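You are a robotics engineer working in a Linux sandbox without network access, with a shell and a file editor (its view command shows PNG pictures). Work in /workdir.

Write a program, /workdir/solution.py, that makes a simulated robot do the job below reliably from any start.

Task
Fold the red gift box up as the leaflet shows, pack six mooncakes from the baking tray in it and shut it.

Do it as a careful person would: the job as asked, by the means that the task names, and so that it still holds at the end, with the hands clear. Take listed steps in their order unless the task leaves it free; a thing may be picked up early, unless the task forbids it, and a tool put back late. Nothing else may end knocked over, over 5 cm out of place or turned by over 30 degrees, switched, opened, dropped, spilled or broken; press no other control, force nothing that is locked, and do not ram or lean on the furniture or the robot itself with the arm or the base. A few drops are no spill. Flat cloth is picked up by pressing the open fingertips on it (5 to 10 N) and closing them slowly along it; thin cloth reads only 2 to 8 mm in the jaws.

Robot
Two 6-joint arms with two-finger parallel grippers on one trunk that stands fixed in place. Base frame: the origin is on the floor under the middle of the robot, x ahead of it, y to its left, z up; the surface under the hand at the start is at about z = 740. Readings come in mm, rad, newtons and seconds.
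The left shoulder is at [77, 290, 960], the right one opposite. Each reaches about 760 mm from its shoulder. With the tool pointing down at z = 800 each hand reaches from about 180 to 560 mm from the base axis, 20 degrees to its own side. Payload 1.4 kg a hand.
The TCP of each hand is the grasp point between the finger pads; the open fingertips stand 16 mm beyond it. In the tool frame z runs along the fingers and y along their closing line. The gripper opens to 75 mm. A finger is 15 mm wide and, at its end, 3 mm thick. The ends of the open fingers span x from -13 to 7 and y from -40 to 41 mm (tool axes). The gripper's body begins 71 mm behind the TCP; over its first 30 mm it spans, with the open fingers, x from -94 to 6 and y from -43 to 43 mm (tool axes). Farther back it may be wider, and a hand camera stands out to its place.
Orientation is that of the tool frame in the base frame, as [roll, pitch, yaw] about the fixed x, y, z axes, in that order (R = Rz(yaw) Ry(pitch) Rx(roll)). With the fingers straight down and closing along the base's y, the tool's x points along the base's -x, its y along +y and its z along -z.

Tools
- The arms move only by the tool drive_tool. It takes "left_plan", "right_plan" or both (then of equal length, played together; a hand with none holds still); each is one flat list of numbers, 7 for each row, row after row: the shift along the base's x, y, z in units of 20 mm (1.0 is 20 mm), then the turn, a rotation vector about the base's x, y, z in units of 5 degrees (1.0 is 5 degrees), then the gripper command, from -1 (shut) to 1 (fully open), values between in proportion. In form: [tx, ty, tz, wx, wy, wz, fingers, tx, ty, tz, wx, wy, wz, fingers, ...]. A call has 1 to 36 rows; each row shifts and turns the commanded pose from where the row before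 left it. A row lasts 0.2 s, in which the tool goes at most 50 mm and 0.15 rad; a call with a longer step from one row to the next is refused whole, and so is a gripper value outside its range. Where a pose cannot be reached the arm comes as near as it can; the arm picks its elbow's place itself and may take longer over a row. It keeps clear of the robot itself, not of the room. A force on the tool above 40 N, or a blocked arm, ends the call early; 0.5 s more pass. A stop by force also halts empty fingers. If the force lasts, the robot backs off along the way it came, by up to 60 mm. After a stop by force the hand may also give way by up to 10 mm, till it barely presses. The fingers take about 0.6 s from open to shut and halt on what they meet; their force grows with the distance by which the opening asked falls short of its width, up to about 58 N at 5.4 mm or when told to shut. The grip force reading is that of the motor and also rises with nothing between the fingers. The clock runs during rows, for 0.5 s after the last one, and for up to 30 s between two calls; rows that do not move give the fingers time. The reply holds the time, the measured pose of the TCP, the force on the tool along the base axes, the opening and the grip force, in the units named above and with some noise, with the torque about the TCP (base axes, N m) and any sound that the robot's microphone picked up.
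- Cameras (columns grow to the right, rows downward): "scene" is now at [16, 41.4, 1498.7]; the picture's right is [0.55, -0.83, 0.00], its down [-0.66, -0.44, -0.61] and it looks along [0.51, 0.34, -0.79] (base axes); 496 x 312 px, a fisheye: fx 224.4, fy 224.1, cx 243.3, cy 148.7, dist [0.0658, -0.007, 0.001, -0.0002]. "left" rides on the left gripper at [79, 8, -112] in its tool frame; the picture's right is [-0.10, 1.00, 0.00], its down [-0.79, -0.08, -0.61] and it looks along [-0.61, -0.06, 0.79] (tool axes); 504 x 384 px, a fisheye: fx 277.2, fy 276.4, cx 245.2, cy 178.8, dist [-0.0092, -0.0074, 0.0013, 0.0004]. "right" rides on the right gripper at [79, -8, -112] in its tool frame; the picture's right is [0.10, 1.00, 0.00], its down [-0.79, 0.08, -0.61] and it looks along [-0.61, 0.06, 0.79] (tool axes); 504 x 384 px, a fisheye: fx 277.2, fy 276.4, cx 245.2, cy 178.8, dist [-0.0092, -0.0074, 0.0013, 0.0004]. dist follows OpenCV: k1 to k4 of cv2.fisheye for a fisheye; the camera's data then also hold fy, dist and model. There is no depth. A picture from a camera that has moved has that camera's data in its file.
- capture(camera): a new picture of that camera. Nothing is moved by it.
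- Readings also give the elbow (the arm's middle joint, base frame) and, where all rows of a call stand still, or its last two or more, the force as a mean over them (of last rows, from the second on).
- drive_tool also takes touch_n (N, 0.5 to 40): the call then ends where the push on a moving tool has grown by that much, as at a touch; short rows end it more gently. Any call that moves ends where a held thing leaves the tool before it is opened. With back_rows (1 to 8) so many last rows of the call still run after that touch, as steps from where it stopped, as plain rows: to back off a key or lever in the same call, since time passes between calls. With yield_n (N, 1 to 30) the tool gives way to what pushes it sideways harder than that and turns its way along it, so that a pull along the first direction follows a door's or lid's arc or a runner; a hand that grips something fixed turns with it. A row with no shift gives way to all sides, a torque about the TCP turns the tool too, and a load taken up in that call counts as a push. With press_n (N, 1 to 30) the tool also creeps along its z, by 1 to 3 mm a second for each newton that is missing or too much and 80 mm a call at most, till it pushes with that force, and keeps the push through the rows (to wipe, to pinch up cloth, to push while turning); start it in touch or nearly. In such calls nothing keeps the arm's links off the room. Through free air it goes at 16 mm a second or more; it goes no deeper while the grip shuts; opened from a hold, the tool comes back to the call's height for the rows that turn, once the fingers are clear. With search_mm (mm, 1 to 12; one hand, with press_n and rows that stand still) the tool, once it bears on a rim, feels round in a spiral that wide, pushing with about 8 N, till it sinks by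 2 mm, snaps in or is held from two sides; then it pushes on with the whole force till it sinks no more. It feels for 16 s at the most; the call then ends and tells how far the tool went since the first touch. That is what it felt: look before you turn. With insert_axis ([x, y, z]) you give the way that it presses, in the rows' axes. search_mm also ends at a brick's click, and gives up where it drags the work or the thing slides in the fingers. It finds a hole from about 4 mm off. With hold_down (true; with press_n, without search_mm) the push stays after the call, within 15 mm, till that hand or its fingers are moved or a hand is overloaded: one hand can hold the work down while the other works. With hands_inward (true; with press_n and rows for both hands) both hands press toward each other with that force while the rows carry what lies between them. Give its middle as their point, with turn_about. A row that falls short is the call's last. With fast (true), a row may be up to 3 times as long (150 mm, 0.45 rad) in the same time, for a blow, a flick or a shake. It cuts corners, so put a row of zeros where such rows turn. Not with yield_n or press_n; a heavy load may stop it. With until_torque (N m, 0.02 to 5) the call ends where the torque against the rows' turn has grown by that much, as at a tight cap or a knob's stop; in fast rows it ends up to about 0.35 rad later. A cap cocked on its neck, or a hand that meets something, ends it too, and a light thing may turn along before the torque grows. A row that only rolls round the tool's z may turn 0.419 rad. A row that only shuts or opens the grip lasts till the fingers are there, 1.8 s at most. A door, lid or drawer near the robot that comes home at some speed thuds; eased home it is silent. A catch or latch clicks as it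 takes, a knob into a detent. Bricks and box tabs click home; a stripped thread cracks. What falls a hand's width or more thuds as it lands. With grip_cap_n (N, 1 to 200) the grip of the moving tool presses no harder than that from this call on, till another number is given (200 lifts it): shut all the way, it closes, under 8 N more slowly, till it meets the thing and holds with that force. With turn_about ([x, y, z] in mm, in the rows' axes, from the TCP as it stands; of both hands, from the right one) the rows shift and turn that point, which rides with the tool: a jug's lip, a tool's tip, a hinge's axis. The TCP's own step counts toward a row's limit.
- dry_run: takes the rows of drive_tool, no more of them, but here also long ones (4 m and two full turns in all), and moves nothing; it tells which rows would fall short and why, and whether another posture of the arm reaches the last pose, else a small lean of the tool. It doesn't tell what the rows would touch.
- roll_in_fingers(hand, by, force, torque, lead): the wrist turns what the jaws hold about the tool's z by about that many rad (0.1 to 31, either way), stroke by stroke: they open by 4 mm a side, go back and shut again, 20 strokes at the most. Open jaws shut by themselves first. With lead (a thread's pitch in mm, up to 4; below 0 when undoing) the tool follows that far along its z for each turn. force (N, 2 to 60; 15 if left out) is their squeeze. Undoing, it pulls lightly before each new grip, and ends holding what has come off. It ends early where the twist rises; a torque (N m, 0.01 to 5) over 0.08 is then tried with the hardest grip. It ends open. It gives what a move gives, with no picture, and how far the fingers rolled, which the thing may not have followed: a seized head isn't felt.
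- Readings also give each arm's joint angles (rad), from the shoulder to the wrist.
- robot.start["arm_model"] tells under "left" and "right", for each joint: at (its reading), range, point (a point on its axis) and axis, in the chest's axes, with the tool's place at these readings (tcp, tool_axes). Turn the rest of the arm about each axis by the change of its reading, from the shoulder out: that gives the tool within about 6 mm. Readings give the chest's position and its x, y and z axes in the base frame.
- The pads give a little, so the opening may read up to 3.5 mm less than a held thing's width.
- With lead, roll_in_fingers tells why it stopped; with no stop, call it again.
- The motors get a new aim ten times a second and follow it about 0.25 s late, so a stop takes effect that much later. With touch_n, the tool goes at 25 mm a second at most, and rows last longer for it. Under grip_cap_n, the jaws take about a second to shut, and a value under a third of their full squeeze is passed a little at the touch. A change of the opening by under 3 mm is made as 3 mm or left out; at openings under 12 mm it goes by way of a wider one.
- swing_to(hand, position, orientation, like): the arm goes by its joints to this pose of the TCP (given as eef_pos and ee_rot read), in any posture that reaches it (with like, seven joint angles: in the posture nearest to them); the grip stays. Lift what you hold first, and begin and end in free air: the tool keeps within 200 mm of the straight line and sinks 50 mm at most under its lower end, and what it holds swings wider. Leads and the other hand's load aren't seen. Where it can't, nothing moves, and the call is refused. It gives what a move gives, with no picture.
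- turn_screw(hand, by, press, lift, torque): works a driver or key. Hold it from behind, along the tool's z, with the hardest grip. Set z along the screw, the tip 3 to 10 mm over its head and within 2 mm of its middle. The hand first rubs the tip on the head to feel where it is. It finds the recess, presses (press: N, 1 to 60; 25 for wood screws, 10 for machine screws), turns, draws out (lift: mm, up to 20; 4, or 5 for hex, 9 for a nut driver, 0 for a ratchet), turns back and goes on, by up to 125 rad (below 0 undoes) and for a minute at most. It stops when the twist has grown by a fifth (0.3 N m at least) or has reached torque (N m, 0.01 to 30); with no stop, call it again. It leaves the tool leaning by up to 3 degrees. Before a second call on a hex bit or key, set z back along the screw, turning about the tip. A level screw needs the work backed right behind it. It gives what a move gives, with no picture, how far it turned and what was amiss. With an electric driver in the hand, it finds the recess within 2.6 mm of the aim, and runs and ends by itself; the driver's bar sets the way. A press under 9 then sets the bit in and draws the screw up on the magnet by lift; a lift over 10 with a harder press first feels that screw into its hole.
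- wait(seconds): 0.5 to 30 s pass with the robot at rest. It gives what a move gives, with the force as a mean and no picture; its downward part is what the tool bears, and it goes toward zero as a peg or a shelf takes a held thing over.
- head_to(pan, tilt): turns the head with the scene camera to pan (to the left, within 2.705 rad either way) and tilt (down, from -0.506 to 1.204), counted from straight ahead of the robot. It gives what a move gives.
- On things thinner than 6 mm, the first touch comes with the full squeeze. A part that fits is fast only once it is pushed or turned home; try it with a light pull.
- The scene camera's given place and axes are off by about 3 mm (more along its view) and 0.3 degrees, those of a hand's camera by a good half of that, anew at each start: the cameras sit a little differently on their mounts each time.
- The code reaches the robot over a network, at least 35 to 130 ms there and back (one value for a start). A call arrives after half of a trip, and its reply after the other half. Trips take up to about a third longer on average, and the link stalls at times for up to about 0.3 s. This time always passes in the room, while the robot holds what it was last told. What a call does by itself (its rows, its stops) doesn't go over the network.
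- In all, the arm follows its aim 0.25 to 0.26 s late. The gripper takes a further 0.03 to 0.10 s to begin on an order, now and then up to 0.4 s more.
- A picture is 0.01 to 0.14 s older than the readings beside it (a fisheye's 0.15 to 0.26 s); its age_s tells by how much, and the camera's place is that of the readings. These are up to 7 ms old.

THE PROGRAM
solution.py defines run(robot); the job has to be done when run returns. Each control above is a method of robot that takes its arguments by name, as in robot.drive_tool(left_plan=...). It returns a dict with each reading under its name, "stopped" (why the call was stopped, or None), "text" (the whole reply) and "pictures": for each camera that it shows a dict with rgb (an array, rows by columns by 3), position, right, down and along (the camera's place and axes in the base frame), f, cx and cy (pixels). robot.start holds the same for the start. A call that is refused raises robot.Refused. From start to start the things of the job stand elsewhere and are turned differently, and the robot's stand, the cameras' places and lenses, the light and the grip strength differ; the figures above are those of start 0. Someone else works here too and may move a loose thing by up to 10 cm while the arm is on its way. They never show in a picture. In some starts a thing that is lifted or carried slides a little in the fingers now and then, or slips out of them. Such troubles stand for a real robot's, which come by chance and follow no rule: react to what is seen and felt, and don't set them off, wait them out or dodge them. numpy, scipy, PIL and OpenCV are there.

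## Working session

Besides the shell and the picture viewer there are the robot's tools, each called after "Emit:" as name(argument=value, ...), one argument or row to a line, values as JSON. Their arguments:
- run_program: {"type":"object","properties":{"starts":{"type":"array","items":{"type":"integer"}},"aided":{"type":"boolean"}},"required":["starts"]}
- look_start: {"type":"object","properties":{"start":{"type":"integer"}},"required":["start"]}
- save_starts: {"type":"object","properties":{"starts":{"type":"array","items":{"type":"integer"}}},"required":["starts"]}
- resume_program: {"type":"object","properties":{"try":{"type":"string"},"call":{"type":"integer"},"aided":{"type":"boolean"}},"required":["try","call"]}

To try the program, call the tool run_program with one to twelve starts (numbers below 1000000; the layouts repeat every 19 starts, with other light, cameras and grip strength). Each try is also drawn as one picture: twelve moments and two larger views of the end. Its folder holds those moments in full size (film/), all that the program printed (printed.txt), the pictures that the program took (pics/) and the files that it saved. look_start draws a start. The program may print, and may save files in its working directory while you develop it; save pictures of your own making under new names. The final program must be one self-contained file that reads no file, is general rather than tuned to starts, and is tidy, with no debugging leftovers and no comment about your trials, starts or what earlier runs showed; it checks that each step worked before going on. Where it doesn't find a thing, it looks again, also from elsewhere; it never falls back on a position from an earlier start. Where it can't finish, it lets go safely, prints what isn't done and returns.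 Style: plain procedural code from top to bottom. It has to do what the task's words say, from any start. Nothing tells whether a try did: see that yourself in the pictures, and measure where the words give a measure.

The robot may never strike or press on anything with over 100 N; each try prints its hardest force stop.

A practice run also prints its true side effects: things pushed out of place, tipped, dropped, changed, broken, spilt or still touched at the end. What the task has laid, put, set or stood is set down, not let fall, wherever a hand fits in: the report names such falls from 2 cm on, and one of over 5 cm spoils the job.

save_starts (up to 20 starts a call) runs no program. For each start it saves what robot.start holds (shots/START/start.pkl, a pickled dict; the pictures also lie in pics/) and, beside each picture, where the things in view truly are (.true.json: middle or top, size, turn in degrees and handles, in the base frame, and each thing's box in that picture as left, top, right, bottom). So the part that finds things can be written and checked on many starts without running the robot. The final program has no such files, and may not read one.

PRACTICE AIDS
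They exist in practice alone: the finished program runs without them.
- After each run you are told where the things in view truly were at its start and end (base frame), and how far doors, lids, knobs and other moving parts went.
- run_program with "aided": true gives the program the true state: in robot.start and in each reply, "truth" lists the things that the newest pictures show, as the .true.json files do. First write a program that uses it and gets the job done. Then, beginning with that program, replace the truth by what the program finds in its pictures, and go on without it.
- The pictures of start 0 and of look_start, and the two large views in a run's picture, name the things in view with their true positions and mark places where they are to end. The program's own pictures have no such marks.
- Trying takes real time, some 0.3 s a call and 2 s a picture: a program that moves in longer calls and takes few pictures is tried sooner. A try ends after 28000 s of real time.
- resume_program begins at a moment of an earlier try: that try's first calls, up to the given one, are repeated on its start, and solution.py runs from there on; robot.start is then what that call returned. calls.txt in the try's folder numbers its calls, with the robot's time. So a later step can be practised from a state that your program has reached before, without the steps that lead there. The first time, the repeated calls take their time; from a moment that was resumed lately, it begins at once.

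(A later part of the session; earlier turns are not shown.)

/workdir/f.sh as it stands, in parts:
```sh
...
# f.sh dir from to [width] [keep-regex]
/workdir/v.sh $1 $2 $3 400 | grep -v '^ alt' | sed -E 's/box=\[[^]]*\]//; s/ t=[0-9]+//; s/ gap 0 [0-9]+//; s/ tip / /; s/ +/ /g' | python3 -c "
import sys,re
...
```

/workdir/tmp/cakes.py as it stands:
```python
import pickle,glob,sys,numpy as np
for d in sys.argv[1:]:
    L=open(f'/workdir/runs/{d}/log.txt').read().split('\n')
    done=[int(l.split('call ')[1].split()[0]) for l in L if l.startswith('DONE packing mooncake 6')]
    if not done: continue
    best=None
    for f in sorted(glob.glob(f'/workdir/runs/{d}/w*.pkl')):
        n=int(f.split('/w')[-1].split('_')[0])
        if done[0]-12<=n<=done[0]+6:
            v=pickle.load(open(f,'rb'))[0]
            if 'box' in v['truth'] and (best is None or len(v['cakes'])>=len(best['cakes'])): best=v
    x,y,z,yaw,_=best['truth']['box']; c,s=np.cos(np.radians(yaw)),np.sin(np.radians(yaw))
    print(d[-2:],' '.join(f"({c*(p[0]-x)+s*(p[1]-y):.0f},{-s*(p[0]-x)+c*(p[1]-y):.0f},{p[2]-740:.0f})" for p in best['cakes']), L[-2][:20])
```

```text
truly, at the start (base frame, mm): red gift box middle [373.0, 197.0, 741.0], turned -74.0 degrees; mooncake middle [477.0, -68.0, 756.0], turned 163.0 degrees; red gift box inside top [374.0, 197.0, 743.0], turned -74.0 degrees; mooncake middle [397.0, -75.0, 756.0], turned 129.0 degrees; mooncake middle [404.0, -155.0, 756.0], turned 146.0 degrees; mooncake middle [317.0, -82.0, 756.0], turned 95.0 degrees; mooncake middle [324.0, -162.0, 756.0], turned 112.0 degrees; mooncake middle [484.0, -148.0, 756.0], turned -180.0 degrees; red gift box front wall middle [275.0, 169.0, 741.0], turned to -0.0 degrees (shut 90.0, open 0.0); baking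 tray middle [400.0, -115.0, 746.0], turned -85.0 degrees; red gift box wall top middle [248.0, 162.0, 741.0], turned to -0.0 degrees (shut 90.0, open 0.0); red gift box right side middle [407.0, 75.0, 741.0], turned to 0.0 degrees (shut 90.0, open 0.0); red gift box back wall middle [470.0, 224.0, 741.0], turned to -0.0 degrees (shut 90.0, open 0.0); red gift box inner wall middle [222.0, 154.0, 741.0], turned to -0.0 degrees (shut 90.0, open 0.0); red gift box left side middle [338.0, 318.0, 741.0], turned to 0.0 degrees (shut 90.0, open 0.0); red gift box right front ear middle [308.0, 48.0, 741.0], turned to -0.0 degrees (shut 90.0, open 0.0)
truly, at the end (base frame, mm): red gift box inside top [341.0, 122.0, 743.0], turned -47.0 degrees; red gift box left side middle [270.0, 195.0, 766.0], turned to 89.5 degrees (shut 90.0, open 0.0); red gift box left lid wing middle [278.0, 191.0, 769.0], turned to 101.5 degrees (shut 90.0, open 0.0); red gift box back wall middle [396.0, 173.0, 766.0], turned to 89.7 degrees (shut 90.0, open 0.0); baking tray middle [400.0, -116.0, 746.0], turned -85.0 degrees; red gift box lid middle [344.0, 124.0, 787.0], turned to 93.0 degrees (shut 90.0, open 0.0); red gift box wall top middle [287.0, 70.0, 791.0], turned to 79.9 degrees (shut 90.0, open 0.0); yellow t-shirt middle [616.0, -312.0, 752.0], its own corners (two of the hem, then the upper outer ends) [[491.0, -241.0, 742.0], [504.0, -238.0, 752.0], [592.0, -322.0, 756.0], [597.0, -338.0, 745.0]], the middle of its top edge [518.0, -383.0, 749.0], 25% lying open; red gift box inner wall middle [289.0, 73.0, 768.0], turned to 99.1 degrees (shut 90.0, open 0.0); red gift box lid flap middle [292.0, 75.0, 764.0], turned to 87.1 degrees (shut 90.0, open 0.0); red gift box front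 wall middle [284.0, 68.0, 766.0], turned to 89.5 degrees (shut 90.0, open 0.0); red gift box right lid wing middle [408.0, 54.0, 768.0], turned to 96.0 degrees (shut 90.0, open 0.0); red gift box right side middle [410.0, 47.0, 766.0], turned to 89.5 degrees (shut 90.0, open 0.0)
truly, parts that move: red gift box front wall turns from 90 (shut) to 0 (open) degrees: -0 at the start, -0 to 90.6 on the way, 89.5 at the end; red gift box wall top turns from 90 (shut) to 0 (open) degrees: -0 at the start, -0 to 98.5 on the way, 79.9 at the end; red gift box right side turns from 90 (shut) to 0 (open) degrees: 0 at the start, 0 to 147.8 on the way, 89.5 at the end; red gift box back wall turns from 90 (shut) to 0 (open) degrees: -0 at the start, -1.3 to 90.5 on the way, 89.7 at the end; red gift box inner wall turns from 90 (shut) to 0 (open) degrees: -0 at the start, -0 to 110.5 on the way, 99.1 at the end; red gift box left side turns from 90 (shut) to 0 (open) degrees: 0 at the start, 0 to 140.1 on the way, 89.5 at the end; red gift box right front ear turns from 90 (shut) to 0 (open) degrees: -0 at the start, -32.9 to 146.8 on the way, 89.6 at the end; red gift box left front ear turns from 90 (shut) to 0 (open) degrees: -0 at the start, -11.6 to 148.4 on the way, 89.6 at the end
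Broken off while folding the right wing: a stroke was cut short.

start 115: the program ran to its end; ended at 1710 s after 748 calls; force stops 0; side effects: none; picture: runs/117_start115/film.png
truly, at the start (base frame, mm): red gift box middle [365.0, 271.0, 741.0], turned -74.0 degrees; mooncake middle [495.0, -54.0, 756.0], turned -115.0 degrees; red gift box inside top [366.0, 272.0, 743.0], turned -74.0 degrees; mooncake middle [454.0, 15.0, 756.0], turned -81.0 degrees; mooncake middle [523.0, 56.0, 756.0], turned -64.0 degrees; mooncake middle [564.0, -13.0, 756.0], turned -98.0 degrees; mooncake middle [605.0, -82.0, 756.0], turned -132.0 degrees; mooncake middle [536.0, -122.0, 756.0], turned -149.0 degrees; red gift box front wall middle [267.0, 244.0, 741.0], turned to -0.0 degrees (shut 90.0, open 0.0); red gift box wall top middle [240.0, 236.0, 741.0], turned to -0.0 degrees (shut 90.0, open 0.0); red gift box inner wall middle [214.0, 229.0, 741.0], turned to -0.0 degrees (shut 90.0, open 0.0); red gift box right front ear middle [300.0, 122.0, 741.0], turned to -0.0 degrees (shut 90.0, open 0.0); red gift box right side middle [399.0, 150.0, 741.0], turned to 0.0 degrees (shut 90.0, open 0.0); red gift box back wall middle [462.0, 299.0, 741.0], turned to -0.0 degrees (shut 90.0, open 0.0); red gift box left front ear middle [232.0, 365.0, 741.0], turned to -0.0 degrees (shut 90.0, open 0.0); red gift box left side middle [330.0, 393.0, 741.0], turned to 0.0 degrees (shut 90.0, open 0.0)
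truly, at the end (base frame, mm): red gift box inside top [328.0, 147.0, 743.0], turned -47.0 degrees; red gift box left lid wing middle [267.0, 218.0, 769.0], turned to 101.0 degrees (shut 90.0, open 0.0); red gift box left side middle [258.0, 220.0, 766.0], turned to 90.1 degrees (shut 90.0, open 0.0); red gift box back wall middle [384.0, 199.0, 766.0], turned to 87.6 degrees (shut 90.0, open 0.0); red gift box lid middle [332.0, 151.0, 787.0], turned to 95.0 degrees (shut 90.0, open 0.0); red gift box wall top middle [273.0, 96.0, 791.0], turned to 90.2 degrees (shut 90.0, open 0.0); red gift box lid flap middle [279.0, 102.0, 764.0], turned to 84.7 degrees (shut 90.0, open 0.0); red gift box front wall middle [270.0, 94.0, 766.0], turned to 89.4 degrees (shut 90.0, open 0.0); gift box leaflet middle [300.0, 760.0, 873.0], turned -31.0 degrees; red gift box right lid wing middle [393.0, 81.0, 769.0], turned to 102.1 degrees (shut 90.0, open 0.0); red gift box right side middle [396.0, 71.0, 766.0], turned to 90.4 degrees (shut 90.0, open 0.0)
truly, parts that move: red gift box front wall turns from 90 (shut) to 0 (open) degrees: -0 at the start, -0 to 90.6 on the way, 89.4 at the end; red gift box wall top turns from 90 (shut) to 0 (open) degrees: -0 at the start, -0 to 98.7 on the way, 90.2 at the end; red gift box inner wall turns from 90 (shut) to 0 (open) degrees: -0 at the start, -0 to 109.3 on the way, 89 at the end; red gift box right front ear turns from 90 (shut) to 0 (open) degrees: -0 at the start, -28.4 to 149.9 on the way, 89.6 at the end; red gift box right side turns from 90 (shut) to 0 (open) degrees: 0 at the start, 0 to 146.8 on the way, 90.4 at the end; red gift box back wall turns from 90 (shut) to 0 (open) degrees: -0 at the start, -5.9 to 90.5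 on the way, 87.6 at the end; red gift box left front ear turns from 90 (shut) to 0 (open) degrees: -0 at the start, -26.9 to 150.9 on the way, 89.6 at the end; red gift box left side turns from 90 (shut) to 0 (open) degrees: 0 at the start, 0 to 145.8 on the way, 90.1 at the end
Broken off while folding the right back ear in: a stroke was cut short.
Broken off while folding the right back ear in: a stroke was cut short.
Broken off while folding the right back ear in: a stroke was cut short.
Broken off while starting the right wing: a panel has moved.

start 121: the program ran to its end; ended at 2090 s after 872 calls; force stops 0; side effects: none; picture: runs/117_start121/film.png
truly, at the start (base frame, mm): red gift box middle [279.0, 132.0, 741.0], turned -36.0 degrees; mooncake middle [444.0, -21.0, 756.0], turned 172.0 degrees; red gift box inside top [280.0, 133.0, 743.0], turned -36.0 degrees; mooncake middle [391.0, -81.0, 756.0], turned 138.0 degrees; mooncake middle [497.0, 38.0, 756.0], turned -154.0 degrees; mooncake middle [451.0, -134.0, 756.0], turned 155.0 degrees; mooncake middle [557.0, -15.0, 756.0], turned -137.0 degrees; mooncake middle [504.0, -74.0, 756.0], turned -171.0 degrees; red gift box right front ear middle [322.0, -25.0, 741.0], turned to -0.0 degrees (shut 90.0, open 0.0); red gift box inner wall middle [188.0, 4.0, 741.0], turned to -0.0 degrees (shut 90.0, open 0.0); red gift box back wall middle [338.0, 214.0, 741.0], turned to -0.0 degrees (shut 90.0, open 0.0); red gift box wall top middle [204.0, 27.0, 741.0], turned to -0.0 degrees (shut 90.0, open 0.0); baking tray middle [474.0, -48.0, 746.0], turned -42.0 degrees; red gift box front wall middle [220.0, 49.0, 741.0], turned to -0.0 degrees (shut 90.0, open 0.0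); red gift box right side middle [382.0, 58.0, 741.0], turned to 0.0 degrees (shut 90.0, open 0.0); red gift box left side middle [176.0, 205.0, 741.0], turned to 0.0 degrees (shut 90.0, open 0.0)
truly, at the end (base frame, mm): red gift box middle [280.0, 53.0, 741.0], turned -47.0 degrees; red gift box inside top [281.0, 54.0, 743.0], turned -47.0 degrees; gift box leaflet middle [239.0, 637.0, 873.0], turned -49.0 degrees; red gift box left lid wing middle [218.0, 124.0, 769.0], turned to 98.9 degrees (shut 90.0, open 0.0); red gift box left side middle [210.0, 127.0, 766.0], turned to 89.5 degrees (shut 90.0, open 0.0); red gift box back wall middle [336.0, 106.0, 766.0], turned to 89.6 degrees (shut 90.0, open 0.0); red gift box right side middle [350.0, -21.0, 766.0], turned to 90.2 degrees (shut 90.0, open 0.0); red gift box right lid wing middle [346.0, -12.0, 769.0], turned to 102.5 degrees (shut 90.0, open 0.0); red gift box wall top middle [227.0, 3.0, 791.0], turned to 84.2 degrees (shut 90.0, open 0.0); red gift box lid middle [284.0, 57.0, 787.0], turned to 93.1 degrees (shut 90.0, open 0.0); red gift box front wall middle [224.0, 0.0, 766.0], turned to 89.4 degrees (shut 90.0, open 0.0); red gift box lid flap middle [232.0, 8.0, 764.0], turned to 87.0 degrees (shut 90.0, open 0.0); baking tray middle [474.0, -49.0, 746.0], turned -41.0 degrees
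truly, parts that move: red gift box right front ear turns from 90 (shut) to 0 (open) degrees: -0 at the start, -72.2 to 140.1 on the way, 89.6 at the end; red gift box inner wall turns from 90 (shut) to 0 (open) degrees: -0 at the start, -0 to 107.8 on the way, 94.9 at the end; red gift box back wall turns from 90 (shut) to 0 (open) degrees: -0 at the start, -1.4 to 90.5 on the way, 89.6 at the end; red gift box wall top turns from 90 (shut) to 0 (open) degrees: -0 at the start, -0 to 98.4 on the way, 84.2 at the end; red gift box front wall turns from 90 (shut) to 0 (open) degrees: -0 at the start, -0 to 90.8 on the way, 89.4 at the end; red gift box right side turns from 90 (shut) to 0 (open) degrees: 0 at the start, 0 to 158.8 on the way, 90.2 at the end; red gift box left side turns from 90 (shut) to 0 (open) degrees: 0 at the start, 0 to 144.8 on the way, 89.5 at the end; red gift box left lid wing turns from 90 (shut) to 0 (open) degrees: 0 at the start, 0 to 171.7 on the way, 98.9 at the end
Broken off while shutting the lid: a stroke was cut short.
Broken off while shutting the lid: a stroke was cut short.
Broken off while shutting the lid: a stroke was cut short.
Broken off while shutting the lid: a stroke was cut short.

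start 122: the program ran to its end; ended at 1669 s after 720 calls; force stops 1, the hardest at 41 N; side effects: none; picture: runs/117_start122/film.png
truly, at the start (base frame, mm): red gift box middle [344.0, 203.0, 741.0], turned -60.0 degrees; mooncake middle [429.0, -20.0, 756.0], turned 57.0 degrees; red gift box inside top [345.0, 204.0, 743.0], turned -60.0 degrees; mooncake middle [490.0, 32.0, 756.0], turned 40.0 degrees; mooncake middle [542.0, -29.0, 756.0], turned 74.0 degrees; mooncake middle [533.0, -142.0, 756.0], turned 125.0 degrees; mooncake middle [481.0, -81.0, 756.0], turned 91.0 degrees; mooncake middle [594.0, -90.0, 756.0], turned 108.0 degrees; red gift box front wall middle [256.0, 153.0, 741.0], turned to -0.0 degrees (shut 90.0, open 0.0); red gift box wall top middle [232.0, 139.0, 741.0], turned to -0.0 degrees (shut 90.0, open 0.0); red gift box inner wall middle [208.0, 126.0, 741.0], turned to -0.0 degrees (shut 90.0, open 0.0); red gift box right front ear middle [317.0, 43.0, 741.0], turned to -0.0 degrees (shut 90.0, open 0.0); red gift box left front ear middle [192.0, 262.0, 741.0], turned to -0.0 degrees (shut 90.0, open 0.0); red gift box right side middle [407.0, 94.0, 741.0], turned to 0.0 degrees (shut 90.0, open 0.0); red gift box left side middle [281.0, 313.0, 741.0], turned to 0.0 degrees (shut 90.0, open 0.0); red gift box back wall middle [432.0, 254.0, 741.0], turned to -0.0 degrees (shut 90.0, open 0.0)
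truly, at the end (base frame, mm): red gift box inside top [319.0, 116.0, 743.0], turned -46.0 degrees; gift box leaflet middle [225.0, 648.0, 873.0], turned -42.0 degrees; red gift box left side middle [248.0, 188.0, 766.0], turned to 90.5 degrees (shut 90.0, open 0.0); red gift box back wall middle [374.0, 169.0, 766.0], turned to 87.6 degrees (shut 90.0, open 0.0); red gift box lid middle [323.0, 120.0, 787.0], turned to 95.0 degrees (shut 90.0, open 0.0); red gift box wall top middle [265.0, 64.0, 791.0], turned to 81.4 degrees (shut 90.0, open 0.0); red gift box lid flap middle [271.0, 70.0, 764.0], turned to 84.7 degrees (shut 90.0, open 0.0); red gift box inner wall middle [268.0, 67.0, 767.0], turned to 97.7 degrees (shut 90.0, open 0.0); baking tray middle [512.0, -55.0, 746.0], turned -140.0 degrees; red gift box front wall middle [263.0, 62.0, 766.0], turned to 89.5 degrees (shut 90.0, open 0.0); red gift box right side middle [389.0, 42.0, 766.0], turned to 89.9 degrees (shut 90.0, open 0.0); red gift box right lid wing middle [386.0, 52.0, 769.0], turned to 103.0 degrees (shut 90.0, open 0.0)
truly, parts that move: red gift box front wall turns from 90 (shut) to 0 (open) degrees: -0 at the start, -0 to 90.9 on the way, 89.5 at the end; red gift box wall top turns from 90 (shut) to 0 (open) degrees: -0 at the start, -0 to 98.5 on the way, 81.4 at the end; red gift box inner wall turns from 90 (shut) to 0 (open) degrees: -0 at the start, -0 to 109.6 on the way, 97.7 at the end; red gift box right front ear turns from 90 (shut) to 0 (open) degrees: -0 at the start, -13.5 to 144.9 on the way, 89.6 at the end; red gift box left front ear turns from 90 (shut) to 0 (open) degrees: -0 at the start, -24.5 to 146 on the way, 89.6 at the end; red gift box right side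 turns from 90 (shut) to 0 (open) degrees: 0 at the start, 0 to 141 on the way, 89.9 at the end; red gift box left side turns from 90 (shut) to 0 (open) degrees: 0 at the start, 0 to 144.9 on the way, 90.5 at the end; red gift box back wall turns from 90 (shut) to 0 (open) degrees: -0 at the start, -1.4 to 90.5 on the way, 87.6 at the end
Broken off while rolling the front wall over the ears: a stroke was cut short.

start 123: the program ran to its end; ended at 1712 s after 738 calls; force stops 0; side effects: none; picture: runs/117_start123/film.png
truly, at the start (base frame, mm): red gift box middle [385.0, 110.0, 741.0], turned -25.0 degrees; mooncake middle [613.0, -220.0, 756.0], turned -133.0 degrees; red gift box inside top [386.0, 112.0, 743.0], turned -25.0 degrees; mooncake middle [668.0, -162.0, 756.0], turned -116.0 degrees; mooncake middle [555.0, -166.0, 756.0], turned -99.0 degrees; mooncake middle [497.0, -111.0, 756.0], turned -65.0 degrees; mooncake middle [552.0, -52.0, 756.0], turned -48.0 degrees; mooncake middle [610.0, -107.0, 756.0], turned -82.0 degrees; red gift box left front ear middle [227.0, 71.0, 741.0], turned to -0.0 degrees (shut 90.0, open 0.0); red gift box left side middle [271.0, 164.0, 741.0], turned to 0.0 degrees (shut 90.0, open 0.0); red gift box inner wall middle [318.0, -31.0, 741.0], turned to -0.0 degrees (shut 90.0, open 0.0); red gift box front wall middle [342.0, 19.0, 741.0], turned to -0.0 degrees (shut 90.0, open 0.0); red gift box wall top middle [330.0, -6.0, 741.0], turned to -0.0 degrees (shut 90.0, open 0.0); red gift box right front ear middle [455.0, -36.0, 741.0], turned to -0.0 degrees (shut 90.0, open 0.0); red gift box left back ear middle [314.0, 255.0, 741.0], turned to 0.0 degrees (shut 90.0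, open 0.0); red gift box back wall middle [428.0, 202.0, 741.0], turned to -0.0 degrees (shut 90.0, open 0.0)
truly, at the end (base frame, mm): red gift box inside top [353.0, 127.0, 743.0], turned -47.0 degrees; gift box leaflet middle [246.0, 591.0, 873.0], turned -46.0 degrees; red gift box left lid wing middle [292.0, 198.0, 769.0], turned to 100.5 degrees (shut 90.0, open 0.0); red gift box left side middle [283.0, 200.0, 766.0], turned to 90.1 degrees (shut 90.0, open 0.0); red gift box back wall middle [409.0, 179.0, 766.0], turned to 87.6 degrees (shut 90.0, open 0.0); red gift box lid middle [357.0, 131.0, 787.0], turned to 95.0 degrees (shut 90.0, open 0.0); red gift box wall top middle [298.0, 76.0, 791.0], turned to 81.1 degrees (shut 90.0, open 0.0); red gift box lid flap middle [304.0, 81.0, 764.0], turned to 84.7 degrees (shut 90.0, open 0.0); red gift box inner wall middle [301.0, 78.0, 767.0], turned to 98.0 degrees (shut 90.0, open 0.0); red gift box front wall middle [296.0, 73.0, 766.0], turned to 89.5 degrees (shut 90.0, open 0.0); baking tray middle [583.0, -137.0, 746.0], turned 47.0 degrees; red gift box right lid wing middle [419.0, 61.0, 769.0], turned to 102.4 degrees (shut 90.0, open 0.0); red gift box right side middle [421.0, 52.0, 766.0], turned to 89.9 degrees (shut 90.0, open 0.0)
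truly, parts that move: red gift box left front ear turns from 90 (shut) to 0 (open) degrees: -0 at the start, -46 to 146.8 on the way, 89.6 at the end; red gift box left side turns from 90 (shut) to 0 (open) degrees: 0 at the start, 0 to 151 on the way, 90.1 at the end; red gift box inner wall turns from 90 (shut) to 0 (open) degrees: -0 at the start, -0 to 110.4 on the way, 98 at the end; red gift box front wall turns from 90 (shut) to 0 (open) degrees: -0 at the start, -0 to 91.1 on the way, 89.5 at the end; red gift box wall top turns from 90 (shut) to 0 (open) degrees: -0 at the start, -0 to 98.4 on the way, 81.1 at the end; red gift box right front ear turns from 90 (shut) to 0 (open) degrees: -0 at the start, -38.4 to 136.6 on the way, 89.6 at the end; red gift box left back ear turns from 90 (shut) to 0 (open) degrees: 0 at the start, -46 to 153.9 on the way, 89.5 at the end; red gift box back wall turns from 90 (shut) to 0 (open) degrees: -0 at the start, -2 to 90.5 on the way, 87.6 at the end
Broken off while folding the left side up: a stroke was cut short.
Broken off while starting the right side: the arm cannot follow.
Broken off while folding the left front ear in: a panel has moved.

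start 124: the program ran to its end; ended at 1656 s after 770 calls; force stops 0; side effects: none; picture: runs/117_start124/film.png
truly, at the start (base frame, mm): red gift box middle [348.0, 223.0, 741.0], turned -72.0 degrees; mooncake middle [584.0, 12.0, 756.0], turned -59.0 degrees; red gift box inside top [350.0, 223.0, 743.0], turned -72.0 degrees; mooncake middle [612.0, -165.0, 756.0], turned -144.0 degrees; mooncake middle [677.0, -118.0, 756.0], turned -127.0 degrees; mooncake middle [630.0, -53.0, 756.0], turned -93.0 degrees; mooncake middle [565.0, -100.0, 756.0], turned -110.0 degrees; mooncake middle [519.0, -35.0, 756.0], turned -76.0 degrees; red gift box right side middle [388.0, 103.0, 741.0], turned to 0.0 degrees (shut 90.0, open 0.0); red gift box front wall middle [252.0, 191.0, 741.0], turned to -0.0 degrees (shut 90.0, open 0.0); red gift box back wall middle [444.0, 254.0, 741.0], turned to -0.0 degrees (shut 90.0, open 0.0); red gift box right front ear middle [290.0, 71.0, 741.0], turned to -0.0 degrees (shut 90.0, open 0.0); red gift box wall top middle [226.0, 182.0, 741.0], turned to -0.0 degrees (shut 90.0, open 0.0); red gift box right back ear middle [483.0, 134.0, 741.0], turned to 0.0 degrees (shut 90.0, open 0.0); red gift box inner wall middle [200.0, 174.0, 741.0], turned to -0.0 degrees (shut 90.0, open 0.0); red gift box left side middle [309.0, 343.0, 741.0], turned to 0.0 degrees (shut 90.0, open 0.0)
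truly, at the end (base frame, mm): red gift box inside top [352.0, 128.0, 743.0], turned -47.0 degrees; gift box leaflet middle [318.0, 655.0, 873.0], turned -56.0 degrees; red gift box left side middle [282.0, 201.0, 766.0], turned to 90.0 degrees (shut 90.0, open 0.0); red gift box back wall middle [408.0, 179.0, 766.0], turned to 87.7 degrees (shut 90.0, open 0.0); red gift box lid middle [356.0, 131.0, 787.0], turned to 95.0 degrees (shut 90.0, open 0.0); red gift box wall top middle [297.0, 77.0, 791.0], turned to 80.6 degrees (shut 90.0, open 0.0); red gift box lid flap middle [303.0, 82.0, 764.0], turned to 84.8 degrees (shut 90.0, open 0.0); red gift box inner wall middle [299.0, 79.0, 768.0], turned to 98.5 degrees (shut 90.0, open 0.0); red gift box front wall middle [294.0, 74.0, 766.0], turned to 89.5 degrees (shut 90.0, open 0.0); red gift box right lid wing middle [417.0, 61.0, 769.0], turned to 101.8 degrees (shut 90.0, open 0.0); red gift box right side middle [420.0, 52.0, 766.0], turned to 89.9 degrees (shut 90.0, open 0.0)
truly, parts that move: red gift box right side turns from 90 (shut) to 0 (open) degrees: 0 at the start, 0 to 144.6 on the way, 89.9 at the end; red gift box front wall turns from 90 (shut) to 0 (open) degrees: -0 at the start, -0 to 90.9 on the way, 89.5 at the end; red gift box back wall turns from 90 (shut) to 0 (open) degrees: -0 at the start, -10.1 to 90.5 on the way, 87.7 at the end; red gift box right front ear turns from 90 (shut) to 0 (open) degrees: -0 at the start, -23.7 to 146.7 on the way, 89.6 at the end; red gift box wall top turns from 90 (shut) to 0 (open) degrees: -0 at the start, -0 to 98.2 on the way, 80.6 at the end; red gift box right back ear turns from 90 (shut) to 0 (open) degrees: 0 at the start, -23.6 to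 155.9 on the way, 89.4 at the end; red gift box inner wall turns from 90 (shut) to 0 (open) degrees: -0 at the start, -0 to 110.6 on the way, 98.5 at the end; red gift box left side turns from 90 (shut) to 0 (open) degrees: 0 at the start, 0 to 148.3 on the way, 90 at the end
Broken off while folding the right back ear in: a stroke was cut short.
Broken off while folding the right back ear in: a stroke was cut short.
Broken off while folding the right back ear in: a stroke was cut short.
Broken off while packing mooncake 3: the cake has moved.
```

```bash
cd /workdir; awk '/===== making room for the cakes/{p=1} p' runs/117_start110/log.txt | grep -v "look\|RECALL\|^ alt" | sed -E 's/box=\[([^]]*)\]/\1/; s/ t=[0-9]+//; s/ +/ /g; s/ F \[[^]]*\]//' | grep "=====\|MOVE\|TROUBLE\|place\|stopped\|cake off\|in box\|Failed\|gap 0.0\|gap 4[0-9]\." | cut -c1-150 | awk '/^ place/{printf "%s;",$0; next} {print}' | cut -c1-420 | head -70
```

```text
===== making room for the cakes
 place [355. 135. 45.] 0 inf; place [355. 95. 35.] 9 21.0; place [315. 155. 45.] 9 inf; place [395. 135. 55.] 9 inf; place [375. 175. 35.] 10 inf; place [335. 95. 55.] 10 16.0; place [335. 155. 65.] 11 inf; place [415. 115. 35.] 12 inf; place [335. 135. 25.] 12 inf; place [375. 195. 55.] 12 inf; place [295. 95. 35.] 13 inf; place [315. 195. 35.] 14 inf; place [295. 115. 55.] 15 21.0;MOVE [351.9 131.8 43.5] [335. 95. 
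#480 l tip [ 1.9 -93.3 112.1] e [1.9 4.5 0.1] [] gap 43.5 0.1 | 359 133 741 43 0 rs=89 rbe=86 rw=98 
#483 l tip [ 0.6 -98.8 26.1] e [0.6 2.5 4.1] [] gap 43.5 0.0 | 359 133 741 43 0 rs=89 rbe=86 rw=98 
#485 l tip [ -15.6 -111.3 97.9] e [ 1.9 2.4 -4.1] [] gap 43.5 0.1 | 344 103 741 53 0 rs=90 rbe=86 rw=98 
===== packing mooncake 1
 cake off by [-0.5 0.9 -0. ]
 cake off by [-0.1 -1. 0. ]
#500 r tip [-165.6 -326.6 13.6] e [ 1.2 -0.7 0.2] [] gap 47.3 2.0 | 344 103 741 53 0 rs=90 
#501 r tip [ -95.7 -127.4 74.5] e [ -69.3 -185.2 -1.6] [] gap 21.9 0.1 stopped in row 13 (right hand): the held thing left the tool; the commanded pos
TROUBLE a stroke was cut short
===== packing mooncake 1
 cake off by [ 1. -0.8 -0. ]
 cake off by [-0.6 -1.6 0. ]
#527 r tip [ -90.2 -355.6 13.3] e [ 0.5 0.7 -0.4] [] gap 47.3 1.3 | 344 103 741 53 0 rs=90 
#528 r tip [-27.3 57.2 76.2] e [-0.9 -0.7 0.2] [] gap 47.3 1.1 | 344 103 741 53 0 rs=90 rbe=86 
#530 r tip [-27.1 59.5 13.9] e [-0.7 1.7 1.9] [] gap 47.3 1.5 | 344 103 741 53 0 rs=90 rbe=86 
#531 r tip [-28.1 58.6 13.3] e [-1.7 0.8 1.3] [] gap 47.3 1.4 | 344 103 741 53 0 rs=90 rbe=86 
#532 r tip [-27.1 58.5 13. ] e [-0.7 0.8 0.9] [] gap 47.3 1.3 | 344 103 741 53 0 rs=90 rbe=86 
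 in box [-28.6 56.1]
===== packing mooncake 2
 cake off by [-0.9 1.6 -0. ]
 cake off by [-0.9 -1. 0. ]
#562 r tip [-136.5 -256.6 13.7] e [-1.4 1.2 -0.4] [] gap 46.1 6.0 | 344 103 741 53 0 rs=90 rbe=86 
#563 r tip [33.6 58.5 73.8] e [-2.2 -0. -2.8] [] gap 46.1 6.0 | 344 103 741 53 0 rbe=86 
#566 r tip [34.4 59.7 13.5] e [-1.5 1.2 1. ] [] gap 46.1 5.7 | 344 103 741 53 0 
#567 r tip [33.8 58.8 12.7] e [-2.2 0.3 0.2] [] gap 46.2 5.8 | 344 103 741 53 0 
#568 r tip [35.6 58.7 12.2] e [-0.4 0.3 -0.3] [] gap 46.2 5.1 | 344 103 741 53 0 
 in box [33.8 58.7]
===== packing mooncake 3
 place [355. 135. 45.] 1 inf; place [335. 95. 55.] 8 inf; place [315. 135. 35.] 10 inf; place [395. 135. 55.] 10 inf; place [335. 175. 55.] 10 inf; place [375. 95. 35.] 10 inf; place [375. 175. 35.] 11 inf; place [295. 135. 55.] 12 inf; place [315. 75. 35.] 13 inf; place [415. 135. 35.] 13 inf; place [355. 135. 65.] 14 inf; place [315. 195. 35.] 14 inf; place [395. 195. 55.] 14 inf; place [355. 135. 25.] 15 inf; plac
===== packing mooncake 3
 place [355. 165. 45.] 6 inf; place [385. 105. 30.] 9 26.0; place [295. 135. 30.] 11 inf; place [385. 135. 75.] 11 inf; place [295. 195. 60.] 12 inf; place [445. 165. 45.] 12 inf; place [295. 45. 45.] 13 inf; place [295. 105. 75.] 14 inf; place [355. 195. 15.] 14 inf; cake off by [inf inf inf]
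TROUBLE the cake has moved
===== packing mooncake 3
 place [355. 175. 25.] 9 inf; place [435. 175. 65.] 11 inf; place [315. 215. 65.] 12 inf; place [275. 55. 25.] 13 inf; place [435. 135. 25.] 13 inf; place [235. 175. 45.] 14 inf; place [275. 95. 85.] 14 inf; place [275. 175. 5.] 16 inf; place [435. 255. 45.] 16 inf; place [395. 135. 85.] 16 inf; place [315. 255. 25.] 18 inf; place [435. 215. 5.] 19 inf; place [315. 95. 5.] 19 inf; place [275. 255. 85.] 20 inf; place 
===== packing mooncake 3
 place [405. 185. 20.] 11 inf; place [455. 185. 70.] 13 inf; place [255. 235. 45.] 13 inf; place [305. 85. -5.] 14 inf; place [355. 185. 95.] 15 inf; place [205. 85. 20.] 16 inf; place [305. 235. -5.] 17 inf; place [455. 285. 45.] 17 inf; place [255. 35. 70.] 18 inf; place [455. 135. 20.] 19 inf; place [255. 285. 70.] 20 inf; place [455. 135. 95.] 21 inf; place [455. 285. -5.] 21 inf; place [205. 185. 20.] 22 inf; pl
===== packing mooncake 3
 place [405. 185. 20.] 11 39.0; place [255. 235. 45.] 13 inf; place [455. 185. 70.] 13 50.0; place [305. 85. -5.] 14 inf; place [355. 185. 95.] 15 inf; place [205. 85. 20.] 16 inf; place [305. 235. -5.] 17 inf; place [455. 285. 45.] 17 inf; place [255. 35. 70.] 18 inf; place [455. 135. 20.] 19 39.0;MOVE [335. 102.5 53.6] [405. 185. 20.] inf 3.3897490081688497
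#617 l tip [ 1.9 -96.4 113.6] e [1.9 4. 1.6] [] gap 43.5 0.0 | 344 103 741 53 0 rs=90 
#620 l tip [ 1.6 -102. 24.7] e [ 1.6 -0.7 2.7] [] gap 43.5 0.0 | 344 103 741 53 0 rs=90 
#622 l tip [ 53.4 -91.3 99.6] e [ 1.4 -0.6 -2.4] [] gap 43.5 0.1 | 409 182 741 21 0 rs=90 
 cake off by [ 4.5 -0. 0. ]
#634 r tip [ 10.1 -322.5 14.5] e [-1.7 0.6 0.4] [] gap 47.1 2.2 | 409 182 741 21 0 rs=90 
#635 r tip [ -16.4 -135. 79. ] e [ 7.6 -76.8 2.5] [] gap 15.3 0.0 stopped in row 13 (right hand): the held thing left the tool; the commanded pose is 
TROUBLE a stroke was cut short
===== packing mooncake 3
 place [305. 85. 45.] 9 13.0; place [355. 185. 70.] 11 13.0; place [255. 235. 45.] 14 39.0;MOVE [402. 183.2 21. ] [305. 85. 45.] 14.737077204344 3.3897490081688497
#650 l tip [ -1.3 -102.3 116.8] e [-1.3 -2.3 4.8] [] gap 43.5 0.1 | 409 182 741 21 0 rs=90 
#653 l tip [ -2.3 -101.7 24.2] e [-2.3 -0.5 2.2] [] gap 43.5 0.0 | 409 182 741 21 0 rs=90 
#655 l tip [ -85.1 -146. 100.1] e [-0.2 2.4 -1.8] [] gap 43.5 0.0 | 323 97 741 42 0 rs=90 
 cake off by [-7.9 5.8 0. ]
#666 r tip [ -85.2 -193.7 11.6] e [-0.4 -1.3 -1.8] [] gap 47.3 2.2 | 323 97 741 42 0 rs=90 
#667 r tip [-27.2 -58.2 75.7] e [-1.1 -1.3 -0.3] [] gap 47.3 2.5 | 323 97 741 42 0 rs=90 
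#669 r tip [-25.6 -57.2 12.4] e [ 0.4 -0.2 0.4] [] gap 47.3 2.3 | 323 97 741 42 0 rs=90 
 in box [ -4. -49.7]
 in box [-20.5 58.2]
 raise Failed(f"{step.what} did not work")
<run_path>.Failed: packing mooncake 3 did not work
```

```bash
cd /workdir; python3 tmp/cakes.py $(for i in 107 108 109 111 112 113 115 121 122 123 124; do echo 117_start$i; done) | cut -c1-120; grep -h "cake off by" runs/117_start*/log.txt | python3 -c "
import sys,re,numpy as np
v=np.array([[float(x) for x in re.findall(r'-?\d+\.?\d*|inf',l)][:2] for l in sys.stdin]); d=np.hypot(*v.T); print(len(d),np.percentile(d[np.isfinite(d)],[50,90,97]),np.sort(d)[-8:])"
```

```text
07 (-25,56,15) (35,59,15) (-31,-57,15) (33,-0,15) (33,-55,15) (-25,-2,15) FINISHED
08 (-28,56,15) (31,57,15) (-24,-56,15) (35,2,15) (38,-58,15) (-23,1,15) FINISHED
09 (-27,58,15) (31,55,15) (-27,-57,15) (31,-4,15) (34,-56,15) (-26,2,15) FINISHED
11 (-25,56,15) (34,56,15) (-27,-56,15) (35,1,15) (36,-56,15) (-28,0,15) FINISHED
12 (-25,56,15) (31,58,15) (-24,-52,15) (33,2,15) (35,-55,15) (-27,2,15) FINISHED
13 (-27,56,15) (32,56,15) (-26,-56,15) (35,-2,15) (37,-59,15) (-25,4,15) FINISHED
15 (-29,57,15) (30,57,15) (-24,-53,15) (35,2,15) (34,-58,15) (-28,0,15) FINISHED
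21 (-31,55,15) (34,58,15) (-28,-56,15) (33,1,15) (35,-59,15) (-28,0,15) FINISHED
22 (-30,58,15) (33,57,15) (-25,-55,15) (33,4,15) (33,-59,15) (-24,-1,15) FINISHED
23 (-23,58,15) (36,58,15) (-26,-53,15) (32,3,15) (37,-62,15) (-28,3,15) FINISHED
24 (-29,56,15) (33,58,15) (-24,-53,15) (30,2,15) (32,-57,15) (-25,4,15) FINISHED
142 [1.80277564 5.60802996 8.04783463] [ 7.13442359  7.91580697  8.08084154  8.10246876  9.31450482  9.80051019
 12.33693641         inf]
```

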